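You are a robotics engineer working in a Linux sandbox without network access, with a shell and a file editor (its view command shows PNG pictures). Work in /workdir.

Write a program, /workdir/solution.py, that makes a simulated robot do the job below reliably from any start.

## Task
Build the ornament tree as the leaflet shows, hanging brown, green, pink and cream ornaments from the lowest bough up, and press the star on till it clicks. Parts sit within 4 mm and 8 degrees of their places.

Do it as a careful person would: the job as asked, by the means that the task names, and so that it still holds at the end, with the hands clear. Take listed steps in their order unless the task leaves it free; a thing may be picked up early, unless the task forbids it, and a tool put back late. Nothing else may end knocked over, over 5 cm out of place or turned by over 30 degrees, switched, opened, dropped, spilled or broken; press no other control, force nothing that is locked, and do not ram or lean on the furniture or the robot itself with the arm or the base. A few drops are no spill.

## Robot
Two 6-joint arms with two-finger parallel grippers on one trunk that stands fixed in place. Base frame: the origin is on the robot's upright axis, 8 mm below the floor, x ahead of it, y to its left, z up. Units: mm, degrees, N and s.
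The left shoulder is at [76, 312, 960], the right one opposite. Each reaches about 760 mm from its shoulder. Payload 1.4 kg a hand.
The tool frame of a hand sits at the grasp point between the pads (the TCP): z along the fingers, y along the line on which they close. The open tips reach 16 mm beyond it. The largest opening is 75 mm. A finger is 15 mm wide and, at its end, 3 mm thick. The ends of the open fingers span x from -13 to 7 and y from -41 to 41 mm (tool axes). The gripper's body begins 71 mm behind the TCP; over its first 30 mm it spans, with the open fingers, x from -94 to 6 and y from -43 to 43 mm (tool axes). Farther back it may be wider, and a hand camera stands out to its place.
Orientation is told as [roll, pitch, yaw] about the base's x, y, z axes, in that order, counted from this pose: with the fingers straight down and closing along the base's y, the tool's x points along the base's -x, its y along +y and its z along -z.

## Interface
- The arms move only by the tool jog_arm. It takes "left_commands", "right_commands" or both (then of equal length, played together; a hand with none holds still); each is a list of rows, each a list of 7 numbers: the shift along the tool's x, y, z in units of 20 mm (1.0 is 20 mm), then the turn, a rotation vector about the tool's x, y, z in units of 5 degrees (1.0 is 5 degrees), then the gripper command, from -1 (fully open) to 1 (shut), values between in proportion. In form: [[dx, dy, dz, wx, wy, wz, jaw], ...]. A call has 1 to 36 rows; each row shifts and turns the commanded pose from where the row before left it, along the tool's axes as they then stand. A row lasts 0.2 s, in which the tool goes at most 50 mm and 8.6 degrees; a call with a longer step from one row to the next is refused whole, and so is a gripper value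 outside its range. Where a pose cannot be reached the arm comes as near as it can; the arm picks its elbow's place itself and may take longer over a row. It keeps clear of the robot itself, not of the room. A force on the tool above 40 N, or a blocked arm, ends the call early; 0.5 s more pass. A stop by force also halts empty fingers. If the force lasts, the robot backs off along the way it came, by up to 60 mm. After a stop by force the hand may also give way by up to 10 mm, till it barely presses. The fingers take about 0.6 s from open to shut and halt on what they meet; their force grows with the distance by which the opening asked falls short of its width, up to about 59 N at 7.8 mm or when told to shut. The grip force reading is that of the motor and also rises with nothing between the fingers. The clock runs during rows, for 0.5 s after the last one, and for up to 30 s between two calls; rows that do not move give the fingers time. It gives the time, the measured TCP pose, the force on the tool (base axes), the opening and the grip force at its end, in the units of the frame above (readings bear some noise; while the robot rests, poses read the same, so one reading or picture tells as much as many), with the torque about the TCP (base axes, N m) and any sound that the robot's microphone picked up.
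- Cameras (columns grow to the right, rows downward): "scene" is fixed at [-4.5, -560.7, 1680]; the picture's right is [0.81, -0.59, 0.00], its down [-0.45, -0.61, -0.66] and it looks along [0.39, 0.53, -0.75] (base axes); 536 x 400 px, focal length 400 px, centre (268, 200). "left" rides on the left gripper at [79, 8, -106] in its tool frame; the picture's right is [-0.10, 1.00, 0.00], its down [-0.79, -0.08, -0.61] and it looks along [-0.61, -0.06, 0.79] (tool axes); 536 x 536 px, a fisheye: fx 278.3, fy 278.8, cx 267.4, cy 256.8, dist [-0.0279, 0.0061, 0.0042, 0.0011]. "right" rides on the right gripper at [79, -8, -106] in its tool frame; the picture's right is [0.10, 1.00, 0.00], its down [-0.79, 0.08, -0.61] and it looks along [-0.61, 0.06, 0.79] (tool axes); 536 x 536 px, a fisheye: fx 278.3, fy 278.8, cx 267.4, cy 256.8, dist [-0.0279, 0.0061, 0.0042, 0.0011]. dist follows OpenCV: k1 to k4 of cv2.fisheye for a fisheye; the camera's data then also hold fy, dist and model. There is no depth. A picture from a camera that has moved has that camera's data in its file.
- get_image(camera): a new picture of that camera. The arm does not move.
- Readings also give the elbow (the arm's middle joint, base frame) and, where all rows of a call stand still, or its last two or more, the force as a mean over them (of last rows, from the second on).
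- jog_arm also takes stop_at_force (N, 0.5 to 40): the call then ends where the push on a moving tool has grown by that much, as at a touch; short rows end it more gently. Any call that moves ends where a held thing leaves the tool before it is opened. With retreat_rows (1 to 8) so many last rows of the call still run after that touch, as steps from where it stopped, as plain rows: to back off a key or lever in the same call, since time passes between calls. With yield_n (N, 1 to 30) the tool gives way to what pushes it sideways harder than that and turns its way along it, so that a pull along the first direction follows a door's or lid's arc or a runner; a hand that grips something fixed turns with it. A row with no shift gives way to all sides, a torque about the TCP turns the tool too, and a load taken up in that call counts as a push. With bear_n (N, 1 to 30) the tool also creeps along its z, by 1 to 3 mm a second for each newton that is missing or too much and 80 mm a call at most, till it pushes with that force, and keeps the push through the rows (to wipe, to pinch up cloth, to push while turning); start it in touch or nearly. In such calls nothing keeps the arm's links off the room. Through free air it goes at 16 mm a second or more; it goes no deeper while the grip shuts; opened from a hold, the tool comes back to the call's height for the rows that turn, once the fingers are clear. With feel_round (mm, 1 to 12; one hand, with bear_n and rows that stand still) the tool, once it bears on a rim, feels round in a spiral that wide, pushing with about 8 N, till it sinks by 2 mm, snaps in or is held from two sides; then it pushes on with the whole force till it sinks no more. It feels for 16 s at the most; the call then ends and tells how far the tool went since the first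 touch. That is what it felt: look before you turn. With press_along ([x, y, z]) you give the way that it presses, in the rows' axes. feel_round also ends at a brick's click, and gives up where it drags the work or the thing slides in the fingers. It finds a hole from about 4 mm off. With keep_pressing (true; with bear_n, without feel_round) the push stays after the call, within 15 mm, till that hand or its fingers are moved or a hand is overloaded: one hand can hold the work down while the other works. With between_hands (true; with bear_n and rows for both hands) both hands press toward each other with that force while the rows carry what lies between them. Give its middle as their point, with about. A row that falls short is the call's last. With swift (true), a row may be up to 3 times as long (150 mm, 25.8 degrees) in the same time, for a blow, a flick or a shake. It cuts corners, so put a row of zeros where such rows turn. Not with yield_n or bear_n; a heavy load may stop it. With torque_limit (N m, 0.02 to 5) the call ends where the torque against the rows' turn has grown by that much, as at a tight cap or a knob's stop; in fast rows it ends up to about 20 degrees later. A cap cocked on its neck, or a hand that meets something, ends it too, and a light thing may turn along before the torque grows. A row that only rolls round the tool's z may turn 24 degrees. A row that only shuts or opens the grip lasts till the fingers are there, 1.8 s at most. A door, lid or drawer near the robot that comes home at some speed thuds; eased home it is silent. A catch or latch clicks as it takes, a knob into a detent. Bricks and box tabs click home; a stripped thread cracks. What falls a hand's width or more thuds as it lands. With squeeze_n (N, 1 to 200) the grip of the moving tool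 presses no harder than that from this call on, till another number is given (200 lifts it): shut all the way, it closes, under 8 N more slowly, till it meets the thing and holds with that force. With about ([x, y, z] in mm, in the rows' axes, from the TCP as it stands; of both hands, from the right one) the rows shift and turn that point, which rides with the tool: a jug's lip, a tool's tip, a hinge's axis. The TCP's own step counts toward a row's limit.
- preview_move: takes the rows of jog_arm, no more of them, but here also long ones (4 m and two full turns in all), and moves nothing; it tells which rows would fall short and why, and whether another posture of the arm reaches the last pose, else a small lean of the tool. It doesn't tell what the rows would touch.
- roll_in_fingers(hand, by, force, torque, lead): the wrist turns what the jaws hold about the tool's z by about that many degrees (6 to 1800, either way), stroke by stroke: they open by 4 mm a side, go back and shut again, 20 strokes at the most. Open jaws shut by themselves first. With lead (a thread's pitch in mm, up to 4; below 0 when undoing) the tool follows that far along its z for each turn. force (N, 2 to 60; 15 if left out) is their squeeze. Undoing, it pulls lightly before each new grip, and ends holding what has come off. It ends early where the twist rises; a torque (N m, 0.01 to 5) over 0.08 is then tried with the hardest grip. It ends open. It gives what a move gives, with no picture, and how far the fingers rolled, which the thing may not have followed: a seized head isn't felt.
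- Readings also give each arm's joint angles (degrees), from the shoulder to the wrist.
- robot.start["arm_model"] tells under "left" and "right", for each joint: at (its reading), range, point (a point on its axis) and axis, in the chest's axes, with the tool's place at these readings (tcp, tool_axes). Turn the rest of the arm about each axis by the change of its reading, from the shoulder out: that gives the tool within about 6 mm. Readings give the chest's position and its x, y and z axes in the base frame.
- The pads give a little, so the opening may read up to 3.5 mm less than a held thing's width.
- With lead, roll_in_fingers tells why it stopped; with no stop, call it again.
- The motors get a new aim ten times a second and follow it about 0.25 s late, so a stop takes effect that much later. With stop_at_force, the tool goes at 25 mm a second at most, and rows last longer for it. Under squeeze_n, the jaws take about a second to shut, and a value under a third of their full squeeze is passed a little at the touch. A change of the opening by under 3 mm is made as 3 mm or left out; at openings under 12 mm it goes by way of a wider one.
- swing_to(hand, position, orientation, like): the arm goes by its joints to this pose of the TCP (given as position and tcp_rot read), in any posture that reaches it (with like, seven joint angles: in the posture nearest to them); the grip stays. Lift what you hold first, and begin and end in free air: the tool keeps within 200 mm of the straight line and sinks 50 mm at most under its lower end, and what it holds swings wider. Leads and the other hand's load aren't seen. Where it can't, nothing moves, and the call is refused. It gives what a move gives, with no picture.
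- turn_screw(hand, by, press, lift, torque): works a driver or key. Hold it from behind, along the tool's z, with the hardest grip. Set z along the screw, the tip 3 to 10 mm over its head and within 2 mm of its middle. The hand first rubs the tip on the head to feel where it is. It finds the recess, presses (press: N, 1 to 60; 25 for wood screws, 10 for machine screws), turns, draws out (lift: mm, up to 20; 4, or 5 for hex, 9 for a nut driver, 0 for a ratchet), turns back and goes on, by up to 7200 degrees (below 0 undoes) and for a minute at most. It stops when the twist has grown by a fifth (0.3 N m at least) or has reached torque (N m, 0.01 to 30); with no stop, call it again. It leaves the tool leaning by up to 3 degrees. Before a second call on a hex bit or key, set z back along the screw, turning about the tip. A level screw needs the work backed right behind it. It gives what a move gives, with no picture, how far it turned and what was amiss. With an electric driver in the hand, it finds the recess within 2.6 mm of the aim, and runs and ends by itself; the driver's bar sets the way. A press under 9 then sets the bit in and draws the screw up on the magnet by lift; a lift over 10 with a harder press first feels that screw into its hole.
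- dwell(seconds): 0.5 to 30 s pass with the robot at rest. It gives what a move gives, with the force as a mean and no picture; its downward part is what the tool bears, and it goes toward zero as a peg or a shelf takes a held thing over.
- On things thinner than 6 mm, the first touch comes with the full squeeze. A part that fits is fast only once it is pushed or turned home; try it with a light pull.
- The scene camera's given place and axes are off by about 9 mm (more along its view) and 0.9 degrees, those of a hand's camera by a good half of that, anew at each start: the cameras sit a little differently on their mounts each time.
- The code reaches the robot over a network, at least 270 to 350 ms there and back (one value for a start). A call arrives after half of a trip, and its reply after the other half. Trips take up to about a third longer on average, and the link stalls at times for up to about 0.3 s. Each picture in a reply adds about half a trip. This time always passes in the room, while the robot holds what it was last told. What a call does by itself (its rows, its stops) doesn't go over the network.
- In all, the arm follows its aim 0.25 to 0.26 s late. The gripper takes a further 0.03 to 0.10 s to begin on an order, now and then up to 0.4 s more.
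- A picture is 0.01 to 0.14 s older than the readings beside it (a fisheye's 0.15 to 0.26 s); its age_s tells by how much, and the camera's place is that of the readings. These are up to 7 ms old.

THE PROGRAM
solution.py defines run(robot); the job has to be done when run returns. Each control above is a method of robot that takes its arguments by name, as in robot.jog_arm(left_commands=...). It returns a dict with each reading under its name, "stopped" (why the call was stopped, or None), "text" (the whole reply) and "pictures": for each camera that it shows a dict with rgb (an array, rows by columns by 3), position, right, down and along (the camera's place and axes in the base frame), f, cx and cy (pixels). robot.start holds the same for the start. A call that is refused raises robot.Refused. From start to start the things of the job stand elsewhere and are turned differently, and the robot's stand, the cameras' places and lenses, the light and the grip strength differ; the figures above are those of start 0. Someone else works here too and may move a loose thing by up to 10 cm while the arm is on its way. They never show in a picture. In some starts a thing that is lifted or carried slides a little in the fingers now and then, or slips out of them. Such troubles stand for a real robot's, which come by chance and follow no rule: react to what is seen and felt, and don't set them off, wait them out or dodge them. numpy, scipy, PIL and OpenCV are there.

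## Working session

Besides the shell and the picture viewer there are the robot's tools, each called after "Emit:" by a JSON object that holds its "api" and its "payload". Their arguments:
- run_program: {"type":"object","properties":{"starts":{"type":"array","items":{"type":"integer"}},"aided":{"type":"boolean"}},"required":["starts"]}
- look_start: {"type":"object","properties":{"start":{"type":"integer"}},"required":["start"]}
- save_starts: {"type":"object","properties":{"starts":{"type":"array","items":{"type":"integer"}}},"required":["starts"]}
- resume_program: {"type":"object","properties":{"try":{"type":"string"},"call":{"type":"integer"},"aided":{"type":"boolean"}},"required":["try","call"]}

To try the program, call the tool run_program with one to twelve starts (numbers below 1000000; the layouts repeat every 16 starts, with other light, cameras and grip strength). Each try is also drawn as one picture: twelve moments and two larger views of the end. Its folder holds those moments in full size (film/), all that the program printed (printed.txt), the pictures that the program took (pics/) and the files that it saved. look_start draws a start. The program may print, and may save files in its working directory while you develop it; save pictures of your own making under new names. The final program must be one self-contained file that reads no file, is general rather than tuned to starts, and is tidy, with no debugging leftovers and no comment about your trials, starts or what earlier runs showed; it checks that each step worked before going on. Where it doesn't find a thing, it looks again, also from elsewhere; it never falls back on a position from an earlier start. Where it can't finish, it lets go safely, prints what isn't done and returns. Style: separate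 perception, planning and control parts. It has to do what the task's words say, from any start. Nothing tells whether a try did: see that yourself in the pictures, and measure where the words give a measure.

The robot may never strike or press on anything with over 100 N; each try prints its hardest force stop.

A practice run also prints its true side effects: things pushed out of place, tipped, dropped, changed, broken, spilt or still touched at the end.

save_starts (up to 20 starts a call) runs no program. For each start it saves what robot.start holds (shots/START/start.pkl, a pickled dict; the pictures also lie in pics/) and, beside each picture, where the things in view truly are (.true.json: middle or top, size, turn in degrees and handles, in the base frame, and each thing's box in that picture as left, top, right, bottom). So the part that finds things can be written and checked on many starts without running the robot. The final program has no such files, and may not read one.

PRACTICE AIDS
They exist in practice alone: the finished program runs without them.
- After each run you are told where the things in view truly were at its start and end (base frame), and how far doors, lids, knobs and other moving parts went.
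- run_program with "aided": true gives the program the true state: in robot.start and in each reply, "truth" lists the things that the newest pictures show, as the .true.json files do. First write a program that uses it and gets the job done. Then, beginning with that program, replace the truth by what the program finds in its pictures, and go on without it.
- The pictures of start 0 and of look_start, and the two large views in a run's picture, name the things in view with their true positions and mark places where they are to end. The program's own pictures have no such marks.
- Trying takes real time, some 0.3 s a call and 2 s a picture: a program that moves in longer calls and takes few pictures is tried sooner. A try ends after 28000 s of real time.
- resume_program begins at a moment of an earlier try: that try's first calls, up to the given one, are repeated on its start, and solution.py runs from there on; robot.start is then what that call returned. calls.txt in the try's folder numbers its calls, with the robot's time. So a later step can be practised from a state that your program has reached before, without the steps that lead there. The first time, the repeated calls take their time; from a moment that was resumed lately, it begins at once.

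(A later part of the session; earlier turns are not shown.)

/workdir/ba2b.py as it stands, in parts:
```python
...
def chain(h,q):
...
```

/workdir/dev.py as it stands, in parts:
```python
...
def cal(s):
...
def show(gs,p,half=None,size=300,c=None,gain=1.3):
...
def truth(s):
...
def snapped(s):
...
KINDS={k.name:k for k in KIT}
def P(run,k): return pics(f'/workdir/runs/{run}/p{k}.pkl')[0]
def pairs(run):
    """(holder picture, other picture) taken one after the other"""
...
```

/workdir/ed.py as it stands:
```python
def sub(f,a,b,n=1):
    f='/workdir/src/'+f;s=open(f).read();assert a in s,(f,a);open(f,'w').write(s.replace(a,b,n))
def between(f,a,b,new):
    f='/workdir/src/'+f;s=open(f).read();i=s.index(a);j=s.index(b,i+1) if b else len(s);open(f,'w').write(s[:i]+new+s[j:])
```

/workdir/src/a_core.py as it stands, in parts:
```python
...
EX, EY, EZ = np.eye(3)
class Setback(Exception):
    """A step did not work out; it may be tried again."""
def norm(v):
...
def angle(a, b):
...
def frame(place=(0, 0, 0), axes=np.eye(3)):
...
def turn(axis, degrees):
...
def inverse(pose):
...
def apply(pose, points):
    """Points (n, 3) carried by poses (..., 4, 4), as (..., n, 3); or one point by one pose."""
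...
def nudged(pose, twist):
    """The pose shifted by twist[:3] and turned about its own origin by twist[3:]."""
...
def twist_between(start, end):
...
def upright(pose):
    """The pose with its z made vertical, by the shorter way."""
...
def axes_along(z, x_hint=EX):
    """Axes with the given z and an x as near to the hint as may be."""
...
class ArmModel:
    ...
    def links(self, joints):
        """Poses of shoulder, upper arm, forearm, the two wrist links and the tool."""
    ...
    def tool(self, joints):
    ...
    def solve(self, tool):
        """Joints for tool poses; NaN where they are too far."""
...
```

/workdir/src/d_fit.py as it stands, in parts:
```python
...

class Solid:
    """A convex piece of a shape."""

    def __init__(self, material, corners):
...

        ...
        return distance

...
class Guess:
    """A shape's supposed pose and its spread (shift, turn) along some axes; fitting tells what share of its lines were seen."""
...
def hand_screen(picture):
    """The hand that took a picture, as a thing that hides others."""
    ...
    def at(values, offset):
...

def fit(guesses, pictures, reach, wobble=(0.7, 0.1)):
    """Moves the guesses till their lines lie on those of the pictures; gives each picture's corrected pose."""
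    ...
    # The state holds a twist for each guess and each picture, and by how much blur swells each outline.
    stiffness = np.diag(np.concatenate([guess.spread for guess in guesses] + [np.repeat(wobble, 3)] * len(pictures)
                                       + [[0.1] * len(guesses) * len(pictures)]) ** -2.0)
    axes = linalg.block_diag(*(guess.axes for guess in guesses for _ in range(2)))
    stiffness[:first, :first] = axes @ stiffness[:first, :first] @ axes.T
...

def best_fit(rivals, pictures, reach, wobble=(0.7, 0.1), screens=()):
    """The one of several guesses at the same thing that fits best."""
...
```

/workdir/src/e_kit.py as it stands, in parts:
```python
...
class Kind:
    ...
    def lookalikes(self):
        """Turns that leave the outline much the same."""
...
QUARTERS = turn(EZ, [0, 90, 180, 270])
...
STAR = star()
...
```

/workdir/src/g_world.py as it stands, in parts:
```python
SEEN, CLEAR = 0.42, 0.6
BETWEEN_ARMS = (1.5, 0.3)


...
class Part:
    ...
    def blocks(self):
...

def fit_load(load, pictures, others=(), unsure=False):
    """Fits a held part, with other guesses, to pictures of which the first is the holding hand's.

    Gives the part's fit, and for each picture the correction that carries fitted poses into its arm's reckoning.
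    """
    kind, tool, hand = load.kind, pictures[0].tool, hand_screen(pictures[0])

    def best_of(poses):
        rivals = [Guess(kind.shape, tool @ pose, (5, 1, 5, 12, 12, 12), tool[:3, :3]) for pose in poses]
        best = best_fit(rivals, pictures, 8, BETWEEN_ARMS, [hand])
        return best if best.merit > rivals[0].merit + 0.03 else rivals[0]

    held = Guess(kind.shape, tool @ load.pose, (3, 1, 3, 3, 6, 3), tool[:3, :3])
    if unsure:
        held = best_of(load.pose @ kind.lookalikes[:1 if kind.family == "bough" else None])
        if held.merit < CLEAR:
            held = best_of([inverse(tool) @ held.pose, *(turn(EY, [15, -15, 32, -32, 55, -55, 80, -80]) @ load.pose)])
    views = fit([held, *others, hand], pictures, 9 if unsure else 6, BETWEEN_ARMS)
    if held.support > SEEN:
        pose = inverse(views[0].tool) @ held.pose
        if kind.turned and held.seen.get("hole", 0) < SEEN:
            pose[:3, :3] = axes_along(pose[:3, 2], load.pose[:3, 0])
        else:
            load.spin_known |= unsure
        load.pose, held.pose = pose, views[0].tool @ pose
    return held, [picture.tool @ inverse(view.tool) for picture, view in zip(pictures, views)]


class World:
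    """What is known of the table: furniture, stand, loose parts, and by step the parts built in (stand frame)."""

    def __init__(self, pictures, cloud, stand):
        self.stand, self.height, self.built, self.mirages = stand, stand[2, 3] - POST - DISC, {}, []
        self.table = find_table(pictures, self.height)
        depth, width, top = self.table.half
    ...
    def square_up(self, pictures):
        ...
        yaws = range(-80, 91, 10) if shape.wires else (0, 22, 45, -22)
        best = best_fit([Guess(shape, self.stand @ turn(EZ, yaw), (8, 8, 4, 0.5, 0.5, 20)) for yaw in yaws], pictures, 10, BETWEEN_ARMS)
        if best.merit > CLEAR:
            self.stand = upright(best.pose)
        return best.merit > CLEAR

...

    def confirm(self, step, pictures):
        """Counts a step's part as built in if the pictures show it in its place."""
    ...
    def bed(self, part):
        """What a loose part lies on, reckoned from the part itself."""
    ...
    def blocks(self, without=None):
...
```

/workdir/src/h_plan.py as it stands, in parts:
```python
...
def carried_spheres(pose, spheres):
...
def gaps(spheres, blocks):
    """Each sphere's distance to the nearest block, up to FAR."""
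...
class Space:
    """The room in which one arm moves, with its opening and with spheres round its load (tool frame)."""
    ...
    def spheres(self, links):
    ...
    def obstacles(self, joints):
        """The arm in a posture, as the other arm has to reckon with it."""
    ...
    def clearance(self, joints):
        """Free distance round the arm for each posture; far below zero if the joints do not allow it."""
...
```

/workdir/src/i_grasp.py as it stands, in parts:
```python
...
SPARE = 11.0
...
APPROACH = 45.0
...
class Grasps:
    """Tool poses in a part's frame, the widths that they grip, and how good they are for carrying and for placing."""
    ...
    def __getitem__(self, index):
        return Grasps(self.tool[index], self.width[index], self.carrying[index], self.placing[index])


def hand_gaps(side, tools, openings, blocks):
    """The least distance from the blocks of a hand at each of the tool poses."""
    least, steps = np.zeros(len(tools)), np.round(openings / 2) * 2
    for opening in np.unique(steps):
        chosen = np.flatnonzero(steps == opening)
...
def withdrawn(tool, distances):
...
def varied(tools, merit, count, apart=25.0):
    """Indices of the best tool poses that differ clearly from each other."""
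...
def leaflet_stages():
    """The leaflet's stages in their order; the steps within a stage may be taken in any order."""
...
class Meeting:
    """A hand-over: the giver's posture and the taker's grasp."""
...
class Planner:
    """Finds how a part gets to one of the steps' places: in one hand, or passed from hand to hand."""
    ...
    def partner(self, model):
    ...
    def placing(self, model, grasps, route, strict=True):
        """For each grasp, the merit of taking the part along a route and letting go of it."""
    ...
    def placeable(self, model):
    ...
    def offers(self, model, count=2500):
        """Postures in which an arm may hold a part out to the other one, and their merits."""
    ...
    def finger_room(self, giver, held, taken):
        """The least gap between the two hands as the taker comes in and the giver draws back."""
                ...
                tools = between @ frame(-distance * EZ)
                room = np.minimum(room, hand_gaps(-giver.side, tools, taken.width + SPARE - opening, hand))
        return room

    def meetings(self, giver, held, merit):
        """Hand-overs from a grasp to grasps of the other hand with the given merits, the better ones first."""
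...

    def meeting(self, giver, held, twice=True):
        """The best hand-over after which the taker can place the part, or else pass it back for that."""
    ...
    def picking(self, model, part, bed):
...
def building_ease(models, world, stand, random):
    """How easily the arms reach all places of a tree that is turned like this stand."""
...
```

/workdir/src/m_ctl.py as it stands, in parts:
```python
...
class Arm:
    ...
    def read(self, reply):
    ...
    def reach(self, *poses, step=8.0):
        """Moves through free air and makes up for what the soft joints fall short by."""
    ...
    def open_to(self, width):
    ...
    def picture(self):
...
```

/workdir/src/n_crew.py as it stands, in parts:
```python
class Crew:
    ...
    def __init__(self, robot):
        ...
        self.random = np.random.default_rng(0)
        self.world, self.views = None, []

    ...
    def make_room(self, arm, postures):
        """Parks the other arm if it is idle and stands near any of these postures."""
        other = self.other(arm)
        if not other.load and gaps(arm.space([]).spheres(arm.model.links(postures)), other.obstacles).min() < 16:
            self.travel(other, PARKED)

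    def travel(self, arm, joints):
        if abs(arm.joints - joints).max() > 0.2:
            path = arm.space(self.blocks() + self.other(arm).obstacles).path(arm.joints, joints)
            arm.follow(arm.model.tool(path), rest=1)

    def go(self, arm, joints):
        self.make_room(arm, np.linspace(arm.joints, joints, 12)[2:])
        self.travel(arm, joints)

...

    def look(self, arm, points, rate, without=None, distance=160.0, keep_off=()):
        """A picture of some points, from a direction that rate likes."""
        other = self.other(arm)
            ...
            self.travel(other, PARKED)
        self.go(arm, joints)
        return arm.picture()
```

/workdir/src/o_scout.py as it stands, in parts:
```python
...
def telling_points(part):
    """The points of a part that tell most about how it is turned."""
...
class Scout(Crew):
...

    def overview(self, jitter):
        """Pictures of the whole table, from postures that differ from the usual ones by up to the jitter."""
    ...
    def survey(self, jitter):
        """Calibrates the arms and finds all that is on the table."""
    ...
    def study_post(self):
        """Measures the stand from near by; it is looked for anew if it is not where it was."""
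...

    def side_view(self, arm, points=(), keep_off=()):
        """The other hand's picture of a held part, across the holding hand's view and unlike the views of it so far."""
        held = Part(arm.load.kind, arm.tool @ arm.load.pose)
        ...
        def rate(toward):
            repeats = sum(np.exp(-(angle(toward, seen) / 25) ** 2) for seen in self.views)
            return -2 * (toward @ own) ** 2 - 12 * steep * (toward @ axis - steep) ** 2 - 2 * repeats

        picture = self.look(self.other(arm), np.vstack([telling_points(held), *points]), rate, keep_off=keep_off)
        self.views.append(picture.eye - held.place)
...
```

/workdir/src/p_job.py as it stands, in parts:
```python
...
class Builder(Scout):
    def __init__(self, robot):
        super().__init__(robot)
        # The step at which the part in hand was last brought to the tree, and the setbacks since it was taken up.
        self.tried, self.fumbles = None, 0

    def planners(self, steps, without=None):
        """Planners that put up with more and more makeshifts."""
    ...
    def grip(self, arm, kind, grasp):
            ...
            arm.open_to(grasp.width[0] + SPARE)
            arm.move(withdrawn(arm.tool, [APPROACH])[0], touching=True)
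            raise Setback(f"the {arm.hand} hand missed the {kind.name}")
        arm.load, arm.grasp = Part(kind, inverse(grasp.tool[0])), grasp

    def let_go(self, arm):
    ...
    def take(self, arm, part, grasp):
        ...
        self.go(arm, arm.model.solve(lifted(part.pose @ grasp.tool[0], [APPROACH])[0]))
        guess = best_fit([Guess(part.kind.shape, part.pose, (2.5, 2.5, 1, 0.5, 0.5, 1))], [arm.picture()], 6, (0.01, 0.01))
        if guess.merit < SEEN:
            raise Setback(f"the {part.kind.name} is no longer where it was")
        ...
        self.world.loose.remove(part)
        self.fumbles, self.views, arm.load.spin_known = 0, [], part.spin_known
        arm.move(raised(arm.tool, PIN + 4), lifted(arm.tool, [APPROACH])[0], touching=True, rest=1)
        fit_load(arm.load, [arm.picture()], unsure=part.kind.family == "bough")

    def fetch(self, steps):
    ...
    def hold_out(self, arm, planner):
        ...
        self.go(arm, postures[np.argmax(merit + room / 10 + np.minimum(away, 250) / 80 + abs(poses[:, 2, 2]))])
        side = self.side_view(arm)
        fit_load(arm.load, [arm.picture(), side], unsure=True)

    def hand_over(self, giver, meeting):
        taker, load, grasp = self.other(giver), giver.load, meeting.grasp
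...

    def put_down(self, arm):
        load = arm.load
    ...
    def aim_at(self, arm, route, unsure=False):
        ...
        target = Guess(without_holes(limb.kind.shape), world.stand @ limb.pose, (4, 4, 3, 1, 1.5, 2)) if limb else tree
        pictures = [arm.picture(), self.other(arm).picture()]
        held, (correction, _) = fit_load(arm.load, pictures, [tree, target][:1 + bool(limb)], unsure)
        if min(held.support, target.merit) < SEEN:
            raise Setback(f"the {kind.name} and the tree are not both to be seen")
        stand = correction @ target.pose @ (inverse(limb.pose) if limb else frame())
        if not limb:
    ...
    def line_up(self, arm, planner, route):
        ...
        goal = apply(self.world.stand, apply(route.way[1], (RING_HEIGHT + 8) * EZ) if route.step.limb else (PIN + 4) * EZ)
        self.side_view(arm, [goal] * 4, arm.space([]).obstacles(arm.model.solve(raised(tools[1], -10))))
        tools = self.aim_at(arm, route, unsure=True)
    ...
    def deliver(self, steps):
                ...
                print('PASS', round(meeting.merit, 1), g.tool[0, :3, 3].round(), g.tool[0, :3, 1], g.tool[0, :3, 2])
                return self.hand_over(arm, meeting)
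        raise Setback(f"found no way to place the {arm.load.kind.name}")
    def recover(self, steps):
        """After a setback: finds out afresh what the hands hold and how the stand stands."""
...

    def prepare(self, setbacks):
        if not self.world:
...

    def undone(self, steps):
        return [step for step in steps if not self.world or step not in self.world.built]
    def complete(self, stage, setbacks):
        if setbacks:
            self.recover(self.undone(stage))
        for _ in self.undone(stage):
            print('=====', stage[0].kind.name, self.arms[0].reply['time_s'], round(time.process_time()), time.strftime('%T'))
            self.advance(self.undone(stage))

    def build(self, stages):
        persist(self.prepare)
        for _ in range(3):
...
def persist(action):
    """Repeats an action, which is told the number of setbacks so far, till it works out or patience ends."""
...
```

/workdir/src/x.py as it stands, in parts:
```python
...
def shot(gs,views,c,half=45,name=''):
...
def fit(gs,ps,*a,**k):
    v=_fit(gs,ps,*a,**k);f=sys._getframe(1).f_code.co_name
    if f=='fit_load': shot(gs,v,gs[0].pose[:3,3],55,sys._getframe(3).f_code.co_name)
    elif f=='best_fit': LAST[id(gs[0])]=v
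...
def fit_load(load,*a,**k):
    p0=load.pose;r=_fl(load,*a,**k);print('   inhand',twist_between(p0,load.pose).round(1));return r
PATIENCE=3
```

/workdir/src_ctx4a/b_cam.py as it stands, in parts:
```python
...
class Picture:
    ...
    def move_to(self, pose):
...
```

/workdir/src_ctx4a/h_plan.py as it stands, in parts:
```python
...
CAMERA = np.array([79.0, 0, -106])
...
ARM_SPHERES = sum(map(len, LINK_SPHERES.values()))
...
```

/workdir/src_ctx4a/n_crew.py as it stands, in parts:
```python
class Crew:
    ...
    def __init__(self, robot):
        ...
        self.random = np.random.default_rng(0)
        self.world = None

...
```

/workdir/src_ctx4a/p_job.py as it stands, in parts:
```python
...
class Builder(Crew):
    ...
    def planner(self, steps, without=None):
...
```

```bash
cd /workdir && cat > t16.py <<'EOF'
exec(open('dev.py').read())
rng=np.random.default_rng(0);N={1:'L',-1:'R'}
d=lambda g:(int(g.width[0]),g.tool[0,:3,3].round(),'z',g.tool[0,:3,2].round(1),'y',g.tool[0,:3,1].round(1))
for s,yaw in ((2,0),(12,90)):
    W=snapped(s);W.stand=frame(W.stand[:3,3])@turn(EZ,yaw+[t for t in truth(s) if 'stand' in t['name']][0]['yaw'])
    M=list(cal(s)[1].values());S=leaflet_stages()
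    p=[p for p in W.loose if p.kind is STAR][0];W.loose=[p]
    for st in itertools.chain(*S[:-1]): W.built[st]=Part(st.kind,st.way[-1])
    Pl=Planner(M,S[-1],W.stand,W.blocks(p),W.table,rng);G=Pl.grasps;L,R=M
    pl=Pl.placeable(L)
    for k in varied(G.tool,pl,10): print('  place',round(pl[k],1),*d(G[[k]]))
    pk=Pl.picking(L,p,W.bed(p))
    for k in varied(G.tool,pk+G.carrying,4):
        print('pick',round(pk[k],1),*d(G[[k]]))
        for me in itertools.islice(Pl.meetings(L,G[[k]],G.carrying),8):
            t0=time.time();room=Pl.finger_room(R,me.grasp,G[pl>-99]);m2=Pl.meeting(R,me.grasp,False)
            print('    ',round(me.merit,1),*d(me.grasp),'room',(room>4).sum(),m2 and round(m2.merit,1),round(time.time()-t0,1))
EOF
timeout 500 python3 t16.py
```

```text
  place -1.2 20 [  7.   2. -32.] z [-0.9 -0.3 -0.1] y [ 0.3 -0.9  0. ]
  place -1.2 20 [  7.  -2. -26.] z [-0.7  0.2 -0.7] y [-0.3 -1.   0. ]
  place -1.3 20 [ -9.   1. -29.] z [ 0.9 -0.1 -0.3] y [0.1 1.  0. ]
  place -1.3 20 [  8.  -2. -31.] z [-1.   0.2 -0.2] y [-0.2 -1.   0. ]
  place -1.3 20 [  7.   2. -25.] z [-0.7 -0.2 -0.7] y [ 0.3 -1.   0. ]
  place -1.3 20 [ -8.   0. -26.] z [ 0.8 -0.  -0.6] y [0. 1. 0.]
  place -1.3 20 [  7.   0. -25.] z [-0.7 -0.  -0.7] y [ 0.1 -1.   0. ]
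  place -1.3 20 [ -3.   0. -24.] z [ 0.4 -0.  -0.9] y [0.1 1.  0. ]
  place -1.3 20 [ -7.   5. -32.] z [ 0.8 -0.6 -0. ] y [0.6 0.8 0. ]
  place -1.4 20 [  9.   1. -28.] z [-0.9 -0.1 -0.4] y [ 0.1 -1.   0. ]
pick -0.6 20 [  5.   9. -34.] z [-0.5 -0.8 -0.2] y [-0.9  0.5  0. ]
     -2.2 10 [-6.  0.  7.] z [ 1.  0. -0.] y [0. 1. 0.] room 31 -2.9 0.6
     -0.9 10 [-0.  0. 14.] z [ 0.  0. -1.] y [0. 1. 0.] room 34 -2.5 0.5
     -1.3 10 [-5.  0. 11.] z [ 0.8  0.  -0.6] y [0. 1. 0.] room 33 -2.6 0.5
     -0.7 10 [ 4.  0. 13.] z [-0.6  0.  -0.8] y [0. 1. 0.] room 29 -2.6 0.6
     -0.9 10 [ 1.  0. 12.] z [-0.2  0.  -1. ] y [0. 1. 0.] room 28 -2.6 0.6
     -1.4 10 [-0. -0. 11.] z [ 0.1  0.  -1. ] y [ 0. -1.  0.] room 24 -2.8 0.5
     -0.9 10 [-2.  0. 12.] z [ 0.3  0.  -0.9] y [0. 1. 0.] room 33 -2.6 0.6
     -1.0 10 [6. 0. 9.] z [-0.9 -0.  -0.4] y [ 0. -1.  0.] room 28 -2.8 0.6
pick -0.7 20 [  4.   8. -34.] z [-0.5 -0.9  0.1] y [-0.9  0.5  0. ]
     -0.9 10 [-0.  0. 14.] z [ 0.  0. -1.] y [0. 1. 0.] room 34 -2.5 0.5
     -1.5 10 [-6.  0.  7.] z [ 1.  0. -0.] y [0. 1. 0.] room 31 -2.9 0.5
     -0.7 10 [ 4.  0. 13.] z [-0.6  0.  -0.8] y [0. 1. 0.] room 29 -2.6 0.6
     -0.9 10 [ 1.  0. 12.] z [-0.2  0.  -1. ] y [0. 1. 0.] room 28 -2.6 0.5
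     -1.9 10 [-0. -0. 11.] z [ 0.1  0.  -1. ] y [ 0. -1.  0.] room 24 -2.8 0.5
     -1.0 10 [-2.  0. 12.] z [ 0.3  0.  -0.9] y [0. 1. 0.] room 33 -2.6 0.5
     -1.0 10 [6. 0. 9.] z [-0.9 -0.  -0.4] y [ 0. -1.  0.] room 28 -2.8 0.5
     -1.1 10 [ 3.  0. 11.] z [-0.5 -0.  -0.9] y [ 0. -1.  0.] room 33 -2.6 0.6
pick -0.7 20 [  5.   8. -37.] z [-0.5 -0.8  0.3] y [-0.9  0.5  0. ]
     -0.7 10 [ 4.  0. 13.] z [-0.6  0.  -0.8] y [0. 1. 0.] room 29 -2.6 0.5
     -0.9 10 [-0.  0. 14.] z [ 0.  0. -1.] y [0. 1. 0.] room 34 -2.5 0.5
     -1.4 10 [-6.  0.  7.] z [ 1.  0. -0.] y [0. 1. 0.] room 31 -2.9 0.5
     -1.1 10 [-2.  0. 12.] z [ 0.3  0.  -0.9] y [0. 1. 0.] room 33 -2.6 0.6
     -0.9 10 [ 1.  0. 12.] z [-0.2  0.  -1. ] y [0. 1. 0.] room 28 -2.6 0.6
     -1.0 10 [6. 0. 9.] z [-0.9 -0.  -0.4] y [ 0. -1.  0.] room 28 -2.8 0.5
     -1.4 10 [ 3.  0. 11.] z [-0.5 -0.  -0.9] y [ 0. -1.  0.] room 33 -2.6 0.5
     -0.9 10 [6. 0. 4.] z [-1. -0.  0.] y [ 0. -1.  0.] room 25 -3.0 0.5
pick -1.1 20 [  3.  10. -43.] z [-0.2 -0.8  0.5] y [-1.   0.3  0. ]
     -1.0 10 [-0.  0. 14.] z [ 0.  0. -1.] y [0. 1. 0.] room 34 -2.5 0.5
     -0.8 10 [ 4.  0. 13.] z [-0.6  0.  -0.8] y [0. 1. 0.] room 29 -2.6 0.6
     -0.9 10 [ 1.  0. 12.] z [-0.2  0.  -1. ] y [0. 1. 0.] room 28 -2.6 0.6
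     -1.4 10 [-6.  0.  7.] z [ 1.  0. -0.] y [0. 1. 0.] room 31 -2.9 0.6
     -0.9 10 [ 3.  0. 11.] z [-0.5 -0.  -0.9] y [ 0. -1.  0.] room 33 -2.6 0.5
     -1.2 10 [-2.  0. 12.] z [ 0.3  0.  -0.9] y [0. 1. 0.] room 33 -2.6 0.6
     -1.0 10 [6. 0. 9.] z [-0.9 -0.  -0.4] y [ 0. -1.  0.] room 28 -2.8 0.6
     -2.4 10 [1. 0. 8.] z [-0.2 -0.  -1. ] y [ 0. -1.  0.] room 29 -2.8 0.6
  place -1.1 20 [  7.   2. -32.] z [-0.9 -0.3 -0.1] y [ 0.3 -0.9  0. ]
  place -1.1 20 [  8.  -2. -32.] z [-1.   0.2 -0. ] y [-0.2 -1.   0. ]
  place -1.2 20 [ -9.   2. -32.] z [ 1.  -0.2 -0. ] y [0.2 1.  0. ]
  place -1.2 20 [ -7.   5. -32.] z [ 0.8 -0.6 -0. ] y [0.6 0.8 0. ]
  place -1.3 20 [  8.  -6. -32.] z [-0.8  0.6  0. ] y [-0.6 -0.8  0. ]
  place -1.3 20 [ -9.   1. -29.] z [ 0.9 -0.1 -0.3] y [0.1 1.  0. ]
  place -1.3 20 [  9.  -1. -29.] z [-0.9  0.1 -0.3] y [-0.1 -1.   0. ]
  place -1.4 20 [  7.  -2. -26.] z [-0.7  0.2 -0.7] y [-0.3 -1.   0. ]
  place -1.4 20 [-10.  -1. -33.] z [ 1.   0.1 -0.1] y [-0.1  1.   0. ]
  place -1.4 20 [ -8.   0. -26.] z [ 0.8 -0.  -0.6] y [0. 1. 0.]
pick -0.9 20 [  1.   8. -40.] z [-0.1 -1.   0. ] y [ 1.  -0.1  0. ]
     -1.0 10 [-5.  0. 11.] z [ 0.8  0.  -0.6] y [0. 1. 0.] room 39 -3.1 0.6
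     -1.1 10 [-0.  0. 14.] z [ 0.  0. -1.] y [0. 1. 0.] room 46 -2.2 0.4
     -1.3 10 [ 3.  0. 11.] z [-0.5 -0.  -0.9] y [ 0. -1.  0.] room 40 -2.4 0.5
     -1.5 10 [-2. -0. 15.] z [ 0.3  0.  -0.9] y [ 0. -1.  0.] room 39 -2.2 0.5
     -1.2 10 [ 1.  0. 12.] z [-0.2  0.  -1. ] y [0. 1. 0.] room 35 -2.5 0.5
     -1.1 10 [-2.  0. 12.] z [ 0.3  0.  -0.9] y [0. 1. 0.] room 46 -2.6 0.5
     -1.3 10 [6. 0. 9.] z [-0.9 -0.  -0.4] y [ 0. -1.  0.] room 35 -2.9 0.4
     -1.2 10 [ 4.  0. 13.] z [-0.6  0.  -0.8] y [0. 1. 0.] room 36 -2.5 0.4
pick -0.8 20 [  2.  10. -40.] z [-0.2 -1.   0.3] y [-1.   0.2  0. ]
     -1.2 10 [-0.  0. 14.] z [ 0.  0. -1.] y [0. 1. 0.] room 46 -2.2 0.4
     -0.9 10 [ 4.  0. 13.] z [-0.6  0.  -0.8] y [0. 1. 0.] room 36 -2.5 0.4
     -1.8 10 [-5.  0. 11.] z [ 0.8  0.  -0.6] y [0. 1. 0.] room 39 -3.1 0.6
     -2.1 10 [-6.  0.  7.] z [ 1.  0. -0.] y [0. 1. 0.] room 37 -2.9 0.5
     -1.0 10 [ 1.  0. 12.] z [-0.2  0.  -1. ] y [0. 1. 0.] room 35 -2.5 0.5
     -1.1 10 [-2.  0. 12.] z [ 0.3  0.  -0.9] y [0. 1. 0.] room 46 -2.6 0.5
     -1.2 10 [ 3.  0. 11.] z [-0.5 -0.  -0.9] y [ 0. -1.  0.] room 40 -2.4 0.5
     -1.2 10 [6. 0. 9.] z [-0.9 -0.  -0.4] y [ 0. -1.  0.] room 35 -2.9 0.4
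pick -0.7 20 [  2.  11. -38.] z [-0.2 -1.  -0. ] y [-1.   0.2  0. ]
     -1.7 10 [-5.  0. 11.] z [ 0.8  0.  -0.6] y [0. 1. 0.] room 39 -3.1 0.5
     -1.1 10 [-0.  0. 14.] z [ 0.  0. -1.] y [0. 1. 0.] room 46 -2.2 0.4
     -2.2 10 [-6.  0.  7.] z [ 1.  0. -0.] y [0. 1. 0.] room 37 -2.9 0.5
     -0.8 10 [ 4.  0. 13.] z [-0.6  0.  -0.8] y [0. 1. 0.] room 36 -2.5 0.5
     -1.1 10 [ 1.  0. 12.] z [-0.2  0.  -1. ] y [0. 1. 0.] room 35 -2.5 0.5
     -1.3 10 [ 3.  0. 11.] z [-0.5 -0.  -0.9] y [ 0. -1.  0.] room 40 -2.4 0.5
     -1.8 10 [-0. -0. 11.] z [ 0.1  0.  -1. ] y [ 0. -1.  0.] room 32 -2.3 0.5
     -1.1 10 [-2.  0. 12.] z [ 0.3  0.  -0.9] y [0. 1. 0.] room 46 -2.6 0.5
pick -0.8 20 [  1.  11. -36.] z [-0.1 -1.  -0.3] y [-1.   0.1  0. ]
     -0.9 10 [ 4.  0. 13.] z [-0.6  0.  -0.8] y [0. 1. 0.] room 36 -2.5 0.5
     -1.0 10 [-0.  0. 14.] z [ 0.  0. -1.] y [0. 1. 0.] room 46 -2.2 0.4
     -1.9 10 [-5.  0. 11.] z [ 0.8  0.  -0.6] y [0. 1. 0.] room 39 -3.1 0.5
     -1.0 10 [ 1.  0. 12.] z [-0.2  0.  -1. ] y [0. 1. 0.] room 35 -2.5 0.5
     -2.5 10 [-6.  0.  7.] z [ 1.  0. -0.] y [0. 1. 0.] room 37 -2.9 0.4
     -1.2 10 [ 3.  0. 11.] z [-0.5 -0.  -0.9] y [ 0. -1.  0.] room 40 -2.4 0.5
     -1.2 10 [-2.  0. 12.] z [ 0.3  0.  -0.9] y [0. 1. 0.] room 46 -2.6 0.5
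     -1.5 10 [-0. -0. 11.] z [ 0.1  0.  -1. ] y [ 0. -1.  0.] room 32 -2.3 0.4
```

```bash
cd /workdir && cp -r src src_ctx5 && cat > /tmp/e.py <<'EOF'
from ed import *
sub('d_fit.py','''    stiffness = np.diag(np.concatenate([guess.spread for guess in guesses] + [np.repeat(wobble, 3)] * len(pictures)
                                       + [[0.1] * len(guesses) * len(pictures)]) ** -2.0)
''','''    spreads = [*(guess.spread for guess in guesses), np.broadcast_to(wobble, (len(pictures), 2)).repeat(3),
               [0.1] * len(guesses) * len(pictures)]
    stiffness = np.diag(np.concatenate(spreads) ** -2.0)
''')
sub('d_fit.py','def fit(guesses, pictures, reach, wobble=(0.7, 0.1)):','def fit(guesses, pictures, reach, wobble=STEADY):')
sub('d_fit.py','def best_fit(rivals, pictures, reach, wobble=(0.7, 0.1), screens=()):','def best_fit(rivals, pictures, reach, wobble=STEADY, screens=()):')
sub('d_fit.py','class Solid:','''# How far (shift, turn) a picture's reckoned pose may be off.
EXACT, STEADY, ROAMING, OTHER_ARM = (0.01, 0.01), (0.7, 0.1), (1.5, 0.3), (4.5, 0.4)


class Solid:''')
sub('g_world.py','BETWEEN_ARMS = (1.5, 0.3)\n','')
sub('g_world.py','SEEN, CLEAR = 0.42, 0.6','FAINT, SEEN, CLEAR = 0.3, 0.42, 0.6')
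between('g_world.py','def fit_load','class World','''def fit_load(load, pictures, others=(), unsure=False):
    """Fits a held part, with other guesses, to the holding hand's picture and the other hand's.

    Gives the part's fit, and the shift that carries poses from the other arm's reckoning into the holder's.
    """
    kind, tool, hand, wobble = load.kind, pictures[0].tool, hand_screen(pictures[0]), (EXACT, OTHER_ARM)

    def best_of(poses):
        rivals = [Guess(kind.shape, tool @ pose, (5, 1, 5, 12, 12, 12), tool[:3, :3]) for pose in poses]
        best = best_fit(rivals, pictures, 10, wobble, [hand])
        best = best if best.merit > rivals[0].merit + 0.03 else rivals[0]
        return inverse(tool) @ best.pose, best.merit

    pose = load.pose
    if unsure:
        pose, merit = best_of(pose @ kind.lookalikes[:1 if kind.family == "bough" else None])
        if merit < CLEAR:
            pose, merit = best_of([pose, *(turn(EY, [15, -15, 32, -32, 55, -55, 80, -80]) @ load.pose)])
        if merit < CLEAR:
            pose, merit = best_of([pose, *(frame(10 * np.array([EX, -EX, EZ, -EZ])) @ pose)])
    held = Guess(kind.shape, tool @ pose, (3, 1, 3, 3, 6, 3), tool[:3, :3])
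    _, view = fit([held, *others, hand], pictures, 11 if unsure else 6, wobble)
    if held.support < SEEN:
        raise Setback(f"the {kind.name} is not to be seen in the fingers")
    pose = inverse(tool) @ held.pose
    if kind.turned and held.seen.get("hole", 0) < SEEN:
        pose[:3, :3] = axes_along(pose[:3, 2], load.pose[:3, 0])
    else:
        load.spin_known |= unsure
    load.pose = pose
    return view.pose @ inverse(pictures[1].pose)


''')
sub('g_world.py','''    Gives the part's fit, and the shift that''','''    Gives the shift that''')
sub('g_world.py','''pictures, 10, BETWEEN_ARMS)
        if best.merit > CLEAR:
            self.stand = upright(best.pose)
''','''pictures, 10, ROAMING)
        if best.merit > CLEAR:
            twins = best.pose @ QUARTERS[::1 + bool(shape.wires)]
            self.stand = upright(twins[np.argmax(twins[:, :3, 0] @ self.stand[:3, 0])])
''')
sub('n_crew.py','''    def look(self, arm, points, rate, without=None, distance=160.0, keep_off=()):
        """A picture of some points, from a direction that rate likes."""''','''    def face(self, arm, points, rate, without=None, distance=160.0, keep_off=()):
        """Turns an arm's camera on some points, from a direction that rate likes."""''')
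sub('n_crew.py','''        self.go(arm, joints)
        return arm.picture()
''','''        self.go(arm, joints)

    def look(self, arm, points, rate, without=None, distance=160.0):
        self.face(arm, points, rate, without, distance)
        return arm.picture()
''')
sub('n_crew.py','self.world, self.views = None, []','self.world = None')
sub('o_scout.py','''    def overview(self, jitter):''','''    def __init__(self, robot):
        super().__init__(robot)
        # The directions from which the held part has been seen, and how the two arms' reckonings differ there.
        self.views, self.discord = [], frame()

    def overview(self, jitter):''')
sub('o_scout.py','''    def side_view(self, arm, points=(), keep_off=()):
        """The other hand's picture of a held part, across the holding hand's view and unlike the views of it so far."""''','''    def watch(self, arm, points=(), keep_off=()):
        """Turns the other camera on a held part, across the holding hand's view and unlike the views of it so far."""''')
between('o_scout.py','        picture = self.look(self.other(arm)','    def confirm','''        other = self.other(arm)
        self.face(other, np.vstack([telling_points(held), *points]), rate, keep_off=keep_off)
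        self.views.append(apply(inverse(held.pose) @ other.tool, CAMERA))
        self.discord = frame()

    def regard(self, arm, others=(), unsure=False):
        """Finds out with both cameras how a part lies in the fingers, and fits other guesses along with it."""
        own, other = arm.picture(), self.other(arm).picture()
        other.move_to(self.discord @ other.pose)
        self.discord = fit_load(arm.load, [own, other], others, unsure) @ self.discord

''')
sub('o_scout.py','angle(toward, seen) / 25) ** 2) for seen in self.views','angle(toward @ held.pose[:3, :3], seen) / 25) ** 2) for seen in self.views')
sub('p_job.py','''[arm.picture()], 6, (0.01, 0.01))
        if guess.merit < SEEN:''','''[arm.picture()], 6, EXACT)
        if guess.merit < FAINT:''')
sub('p_job.py','''touching=True, rest=1)
        fit_load(arm.load, [arm.picture()], unsure=part.kind.family == "bough")
''','''touching=True)
''')
sub('p_job.py','''        side = self.side_view(arm)
        fit_load(arm.load, [arm.picture(), side], unsure=True)
''','''        self.watch(arm)
        self.regard(arm, unsure=True)
''')
between('p_job.py','    def hand_over','    def put_down','''    def hand_over(self, giver, planner, meeting):
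        """Passes a part on, unless it turns out to lie in the fingers so that the hand-over has to be planned anew."""
        taker, load, grasp = self.other(giver), giver.load, meeting.grasp

        def goal(*distances):
            return withdrawn(inverse(self.discord) @ giver.tool @ load.pose @ grasp.tool[0], distances)

        self.go(giver, meeting.joints)
        taker.open_to(grasp.gape[0])
        self.watch(giver)
        self.regard(giver, unsure=True)
        if planner.still_meets(giver.model, giver.hold, meeting):
            self.go(taker, taker.model.solve(goal(APPROACH)[0]))
            self.regard(giver)
        if planner.still_meets(giver.model, giver.hold, meeting):
            taker.reach(*goal(35, 0))
            self.grip(taker, load.kind, grasp)
            self.let_go(giver)

''')
sub('p_job.py','''        pictures = [arm.picture(), self.other(arm).picture()]
        held, (correction, _) = fit_load(arm.load, pictures, [tree, target][:1 + bool(limb)], unsure)
        if min(held.support, target.merit) < SEEN:
            raise Setback(f"the {kind.name} and the tree are not both to be seen")
        stand = correction @ target.pose @''','''        self.regard(arm, [tree, target][:1 + bool(limb)], unsure)
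        if target.merit < SEEN:
            raise Setback(f"the place of the {kind.name} is not to be seen")
        stand = target.pose @''')
sub('p_job.py','self.side_view(arm, [goal]','self.watch(arm, [goal]')
sub('p_job.py','self.hand_over(arm, meeting)','self.hand_over(arm, planner, meeting)')
sub('i_grasp.py','''        return Grasps(self.tool[index], self.width[index], self.carrying[index], self.placing[index])
''','''        return Grasps(self.tool[index], self.width[index], self.carrying[index], self.placing[index])

    @property
    def gape(self):
        """How wide a hand opens to take the part from the other one."""
        return np.maximum(self.width + SPARE + 3, 30)
''')
sub('i_grasp.py','taken.width + SPARE - opening, hand))','taken.width if opening else taken.gape, hand))')
between('i_grasp.py','    def meetings','    def meeting(','''    def arm_room(self, giver, held, meeting):
        """The least gap round the arms at a hand-over, but for that between the hands."""
        taker, tool = self.partner(giver), giver.tool(meeting.joints)
        giving = Space(giver, self.blocks, held.width[0], carried_spheres(inverse(held.tool[0]), self.kind.spheres))
        taking = Space(taker, self.blocks)
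        joints = taker.solve(withdrawn(tool @ inverse(held.tool[0]) @ meeting.grasp.tool[0], [0, APPROACH]))
        room = min(giving.clearance(giver.solve(withdrawn(tool, [0, APPROACH]))).min(), taking.clearance(joints).min())
        if room < 0:
            return room
        spheres, (links, hand) = taking.spheres(taker.links(joints)), giving.obstacles(meeting.joints)
        return min(room, gaps(spheres, [links]).min(), gaps(spheres[:, :ARM_SPHERES], [hand]).min())

    def still_meets(self, giver, held, meeting):
        return self.finger_room(giver, held, meeting.grasp)[0] > 1.5 and self.arm_room(giver, held, meeting) > 8

    def meetings(self, giver, held, merit):
        """Hand-overs from a grasp to grasps of the other hand with the given merits, the better ones first."""
        taker, (postures, offer_merit) = self.partner(giver), self.offers(giver)
        if self.kind.family == "bough":
            # Seen end on, a bough is hard to aim at.
            merit = merit + np.minimum(norm(apply(self.grasps.tool, CAMERA)[:, 1:]) - 80, 0) / 25
        chosen = np.union1d(varied(self.grasps.tool, merit, 200, 12), varied(self.grasps.tool, merit, 150, 45))
        room = self.finger_room(giver, held, self.grasps[chosen])
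        chosen, merit = chosen[room > 4], merit[chosen[room > 4]] - 8 / room[room > 4]
        parts = giver.tool(postures) @ inverse(held.tool[0])
        for k in varied(self.grasps.tool[chosen], merit, 40) if len(chosen) else ():
            taken = self.grasps[chosen[k:k + 1]]
            slack = taker.slack(taker.solve(withdrawn(parts @ taken.tool[0], [0, APPROACH]))).min(-1)
            total = np.where(slack > 8, merit[k] + offer_merit - 10 / np.maximum(slack, 1), -np.inf)
            meetings = (Meeting(total[p], postures[p], taken) for p in np.argsort(-total)[:min(5, np.count_nonzero(slack > 8))])
            yield from itertools.islice((meeting for meeting in meetings if self.arm_room(giver, held, meeting) > 18), 1)

''')
between('p_job.py','    def prepare','    def undone','''    def choose_turn(self):
        """Settles which way round the boughs go on the square post."""
        world, models = self.world, [arm.model for arm in self.arms]
        world.stand = max(world.stand @ QUARTERS[:2], key=lambda stand: building_ease(models, world, stand, self.random))

''')
sub('p_job.py','''            self.recover(self.undone(stage))
''','''            self.recover(self.undone(stage))
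        elif len(self.world.built) < 2:
            self.study_post()
            if self.world.built:
                self.choose_turn()
''')
sub('p_job.py','persist(self.prepare)','persist(lambda setbacks: self.survey(4 * setbacks))')
sub('x.py',"shot(gs,v,gs[0].pose[:3,3],55,sys._getframe(3).f_code.co_name)","shot(gs,v,gs[0].pose[:3,3],55,sys._getframe(4).f_code.co_name)")
sub('x.py',"print('   inhand',twist_between(p0,load.pose).round(1));return r","c=a[0][0].tool[:3,3];print('   inhand',twist_between(p0,load.pose).round(1),'discord',(apply(r,c)-c).round(1));return r")
EOF
PYTHONPATH=. python3 /tmp/e.py; grep -n "side_view\|BETWEEN_ARMS\|(0.01, 0.01)\|wobble\|fit(" src/f_find.py src/c_cal.py src/o_scout.py src/p_job.py | head -20
```

```text
src/f_find.py:44:        best = best_fit(guesses, views, 14)
src/f_find.py:77:        fit([guess], showing(pictures, apply(start, circle(140, 8)), 6), 16)
src/f_find.py:149:        fit([guess], views[:4], 5)
src/p_job.py:37:        guess = best_fit([Guess(part.kind.shape, part.pose, (2.5, 2.5, 1, 0.5, 0.5, 1))], [arm.picture()], 6, EXACT)
```

```bash
cd /workdir && cat > /tmp/e.py <<'EOF'
from ed import *
sub('p_job.py','''        elif len(self.world.built) < 2:
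            self.study_post()
            if self.world.built:
                self.choose_turn()
''','')
sub('p_job.py','''        persist(lambda setbacks: self.survey(4 * setbacks))
''','''        persist(lambda setbacks: self.survey(4 * setbacks))
        persist(lambda _: self.study_post())
        persist(partial(self.complete, stages[0]))
        persist(lambda _: self.study_post())
        self.choose_turn()
''')
sub('p_job.py','self.fumbles, self.views, arm.load.spin_known = 0, [], part.spin_known','self.fumbles, arm.load.spin_known = 0, part.spin_known')
sub('p_job.py','arm.load, arm.grasp = Part(kind, inverse(grasp.tool[0])), grasp','arm.load, arm.grasp, self.views = Part(kind, inverse(grasp.tool[0])), grasp, []')
EOF
PYTHONPATH=. python3 /tmp/e.py; cat > t17.py <<'EOF'
exec(open('dev.py').read())
rng=np.random.default_rng(1)
for run in sys.argv[1:]:
    last=-9
    for a,b in pairs(run):
        if a.n-last<=2: last=a.n;continue
        last=a.n;k=KINDS[a.load[0]];t0=time.time();out=[]
        try:
            L=Part(k,a.load[1]);d=fit_load(L,[a,b],unsure=True);c=a.tool[:3,3]
        except Setback: print(run,a.n,k.name,'LOST');continue
        for _ in range(2):
            L2=Part(k,frame(rng.uniform(-7,7,3)*[1,0,1])@turn(EY,rng.uniform(-35,35))@L.pose)
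            try: fit_load(L2,[a,b],unsure=True);tw=min((twist_between(L.pose,L2.pose@q) for q in k.alike),key=norm);out.append(f'{norm(tw[:3]):.0f}/{norm(tw[3:]):.0f}')
            except Setback: out.append('lost')
        tw=min((twist_between(a.load[1],L.pose@q) for q in k.alike),key=norm)
        print(run[-2:],a.n,k.name[:7],f'{norm(tw[:3]):.0f}/{norm(tw[3:]):.0f} d{norm(apply(d,c)-c):.0f}',*out,f'{time.time()-t0:.0f}s',end=' | ',flush=True)
    print()
EOF
(timeout 560 python3 t17.py 015_start14 > o1 2>&1 & timeout 560 python3 t17.py 015_start6 015_start12 015_start2 > o2 2>&1; wait; cat o1 o2)
```

```text
14 27 trunk 0/1 d3 0/0 0/0 1s | 14 39 longest 2/5 d23 0/0 0/0 7s | 14 42 longest 4/2 d6 0/0 0/0 3s | 14 54 brown b 1/5 d6 0/0 0/0 2s | 14 57 brown b 7/5 d7 0/0 0/0 5s | 14 67 brown b 0/1 d9 0/0 0/0 1s | 14 79 brown b 0/1 d7 0/0 0/0 2s | 14 85 brown b 2/2 d5 0/0 0/0 1s | 14 96 bead 1/2 d5 0/0 0/0 1s | 14 131 long bo 1/2 d4 0/0 0/0 3s | 14 134 long bo 2/0 d6 0/0 0/0 3s | 14 147 green b 1/2 d6 0/0 0/0 1s | 015_start14 157 green ball LOST
14 165 green b 12/21 d11 0/0 0/0 5s | 14 168 green b 5/7 d3 0/0 0/0 1s | 14 179 bead 10/19 d6 0/2 0/0 1s | 015_start14 182 bead LOST
14 194 short b 10/5 d6 0/0 8/1 6s | 14 204 short b 4/34 d7 0/0 0/0 6s | 14 212 short b 13/1 d10 0/0 0/0 6s | 14 220 short b 10/4 d8 0/0 0/0 6s | 14 223 short b 11/1 d3 0/0 0/0 2s | 14 226 short b 2/2 d4 0/0 0/0 2s | 14 239 pink dr 0/7 d2 0/0 0/0 1s | 14 250 pink dr 1/2 d5 0/0 0/0 1s | 14 261 bead 0/2 d4 0/0 0/0 1s | 14 273 shortes 13/22 d5 0/0 0/0 5s | 14 278 shortes 1/1 d3 1/0 0/0 1s | 14 291 cream d 2/11 d4 0/48 0/0 4s | 14 301 cream d 0/4 d5 0/0 0/0 2s | 14 306 cream d 6/23 d4 0/0 0/0 5s | 14 313 cream d 2/4 d3 0/0 0/0 2s | 
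t6 30 trunk 0/0 d2 0/0 0/0 2s | t6 42 longest 2/5 d6 0/0 0/0 6s | 015_start6 45 longest bough LOST

12 28 trunk 1/1 d5 0/0 0/2 2s | 12 31 trunk 1/0 d6 0/1 0/2 1s | 12 43 longest 0/1 d5 0/0 0/0 4s | 12 46 longest 5/3 d6 0/0 0/0 2s | 12 57 brown b 3/11 d6 0/0 0/0 5s | 
015_start2 39 longest bough LOST
015_start2 47 longest bough LOST
015_start2 55 longest bough LOST
015_start2 58 longest bough LOST
t2 63 longest 5/39 d5 2/0 7/1 4s | t2 68 longest 3/1 d5 2/2 2/2 2s | 
```

```bash
cd /workdir && cat > t18.py <<'EOF'
exec(open('dev.py').read())
ims=[]
_fit=fit
def fit(gs,ps,*a,**k):
    v=_fit(gs,ps,*a,**k)
    if sys._getframe(1).f_code.co_name=='fit_load':
        print(gs[0].support,gs[0].seen)
        for p in v: ims.append(show(gs,p,80,260))
    return v
for s,n in ((14,39),(14,157),(14,182),(6,45),(2,39),(2,47)):
    a,b=P(f'015_start{s}',n),P(f'015_start{s}',n+1)
    try: fit_load(Part(KINDS[a.load[0]],a.load[1]),[a,b],unsure=True)
    except Setback: pass
cv2.imwrite('v/a.png',np.vstack([np.hstack(ims[k:k+6]) for k in (0,6)]))
EOF
timeout 300 python3 t18.py
```

```text
0.6532530423509362 {'fir': np.float64(0.6997393226958606), 'wire': np.float64(0.6856790026003855), 'hole': np.float64(0.0)}
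0.3394059918080967 {'green': np.float64(0.22016191676167116), 'wood': np.float64(0.47607284083407403), 'wire': np.float64(0.3764677825338404)}
0.3848487767356163 {'wood': np.float64(0.3576335759378471), 'hole': np.float64(0.6022216589753294)}
0.38931246991444046 {'fir': np.float64(0.27546670853459715), 'wire': np.float64(0.6802682563761197), 'hole': np.float64(0.3973954421304726)}
0.16757965309276518 {'fir': np.float64(0.1946718149735249), 'wire': np.float64(0.03914262825089007)}
0.2698182746008079 {'fir': np.float64(0.29500678483753673), 'wire': np.float64(0.12609265532570635)}
```

View /workdir/v/a.png

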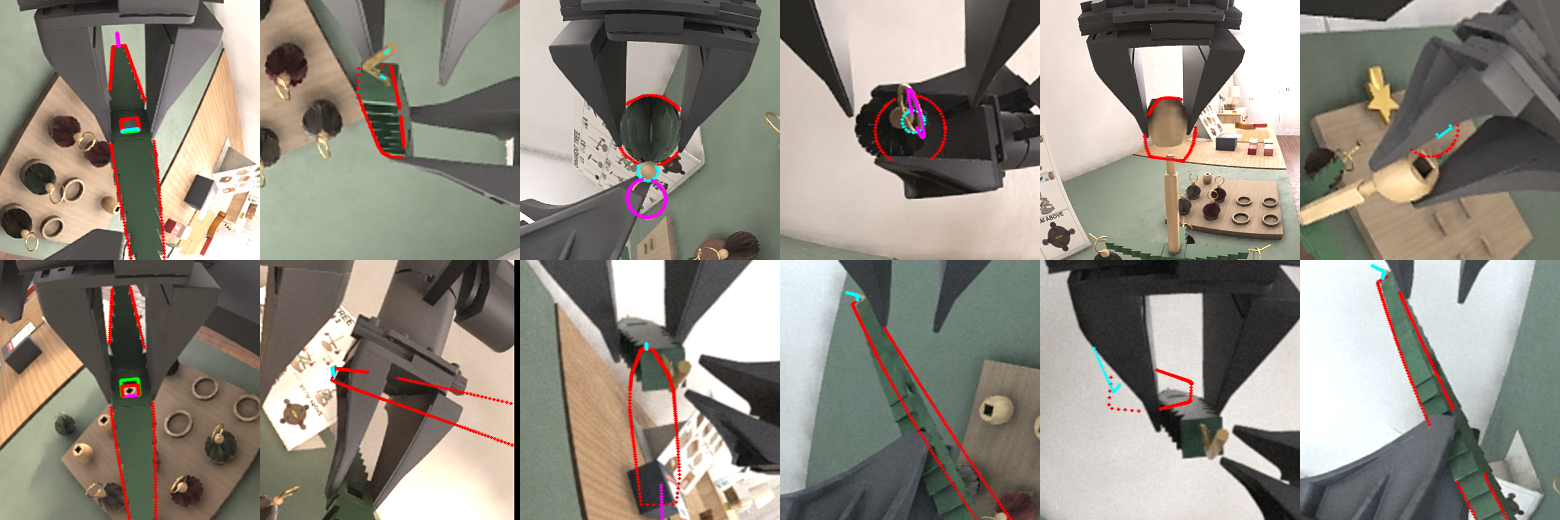

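```bash
cd /workdir && cat > /tmp/e.py <<'EOF'
from ed import *
sub('g_world.py','''        if merit < CLEAR:
            pose, merit = best_of([pose, *(frame(10 * np.array([EX, -EX, EZ, -EZ])) @ pose)])
''','''        for twists in np.random.default_rng(0).normal(0, (8, 0, 8, 8, 15, 8), (3, 4, 6)):
            if merit < CLEAR:
                pose, merit = best_of([pose, *nudged(pose, twists), *nudged(pose, -twists)])
''')
EOF
PYTHONPATH=. python3 /tmp/e.py; time timeout 300 python3 t18.py
```

```text
0.6528704269519174 {'fir': np.float64(0.6993481355304936), 'wire': np.float64(0.6857637862819517), 'hole': np.float64(0.0)}
0.3389065304715064 {'green': np.float64(0.23408267503622532), 'wood': np.float64(0.42518430395891205), 'wire': np.float64(0.37733929018347134)}
0.3103711368681256 {'wood': np.float64(0.28371386188463343), 'hole': np.float64(0.4162210953452891)}
0.3887383701969742 {'fir': np.float64(0.2747813043992627), 'wire': np.float64(0.6803131801458437), 'hole': np.float64(0.3972383448805681)}
0.493682261356083 {'fir': np.float64(0.5473020829881892), 'wire': np.float64(0.2356202007021895)}
0.4748721214608317 {'fir': np.float64(0.47676254813398794), 'wire': np.float64(0.45543062923332)}
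real	0m26.320s
user	0m26.120s
sys	0m0.071s
```

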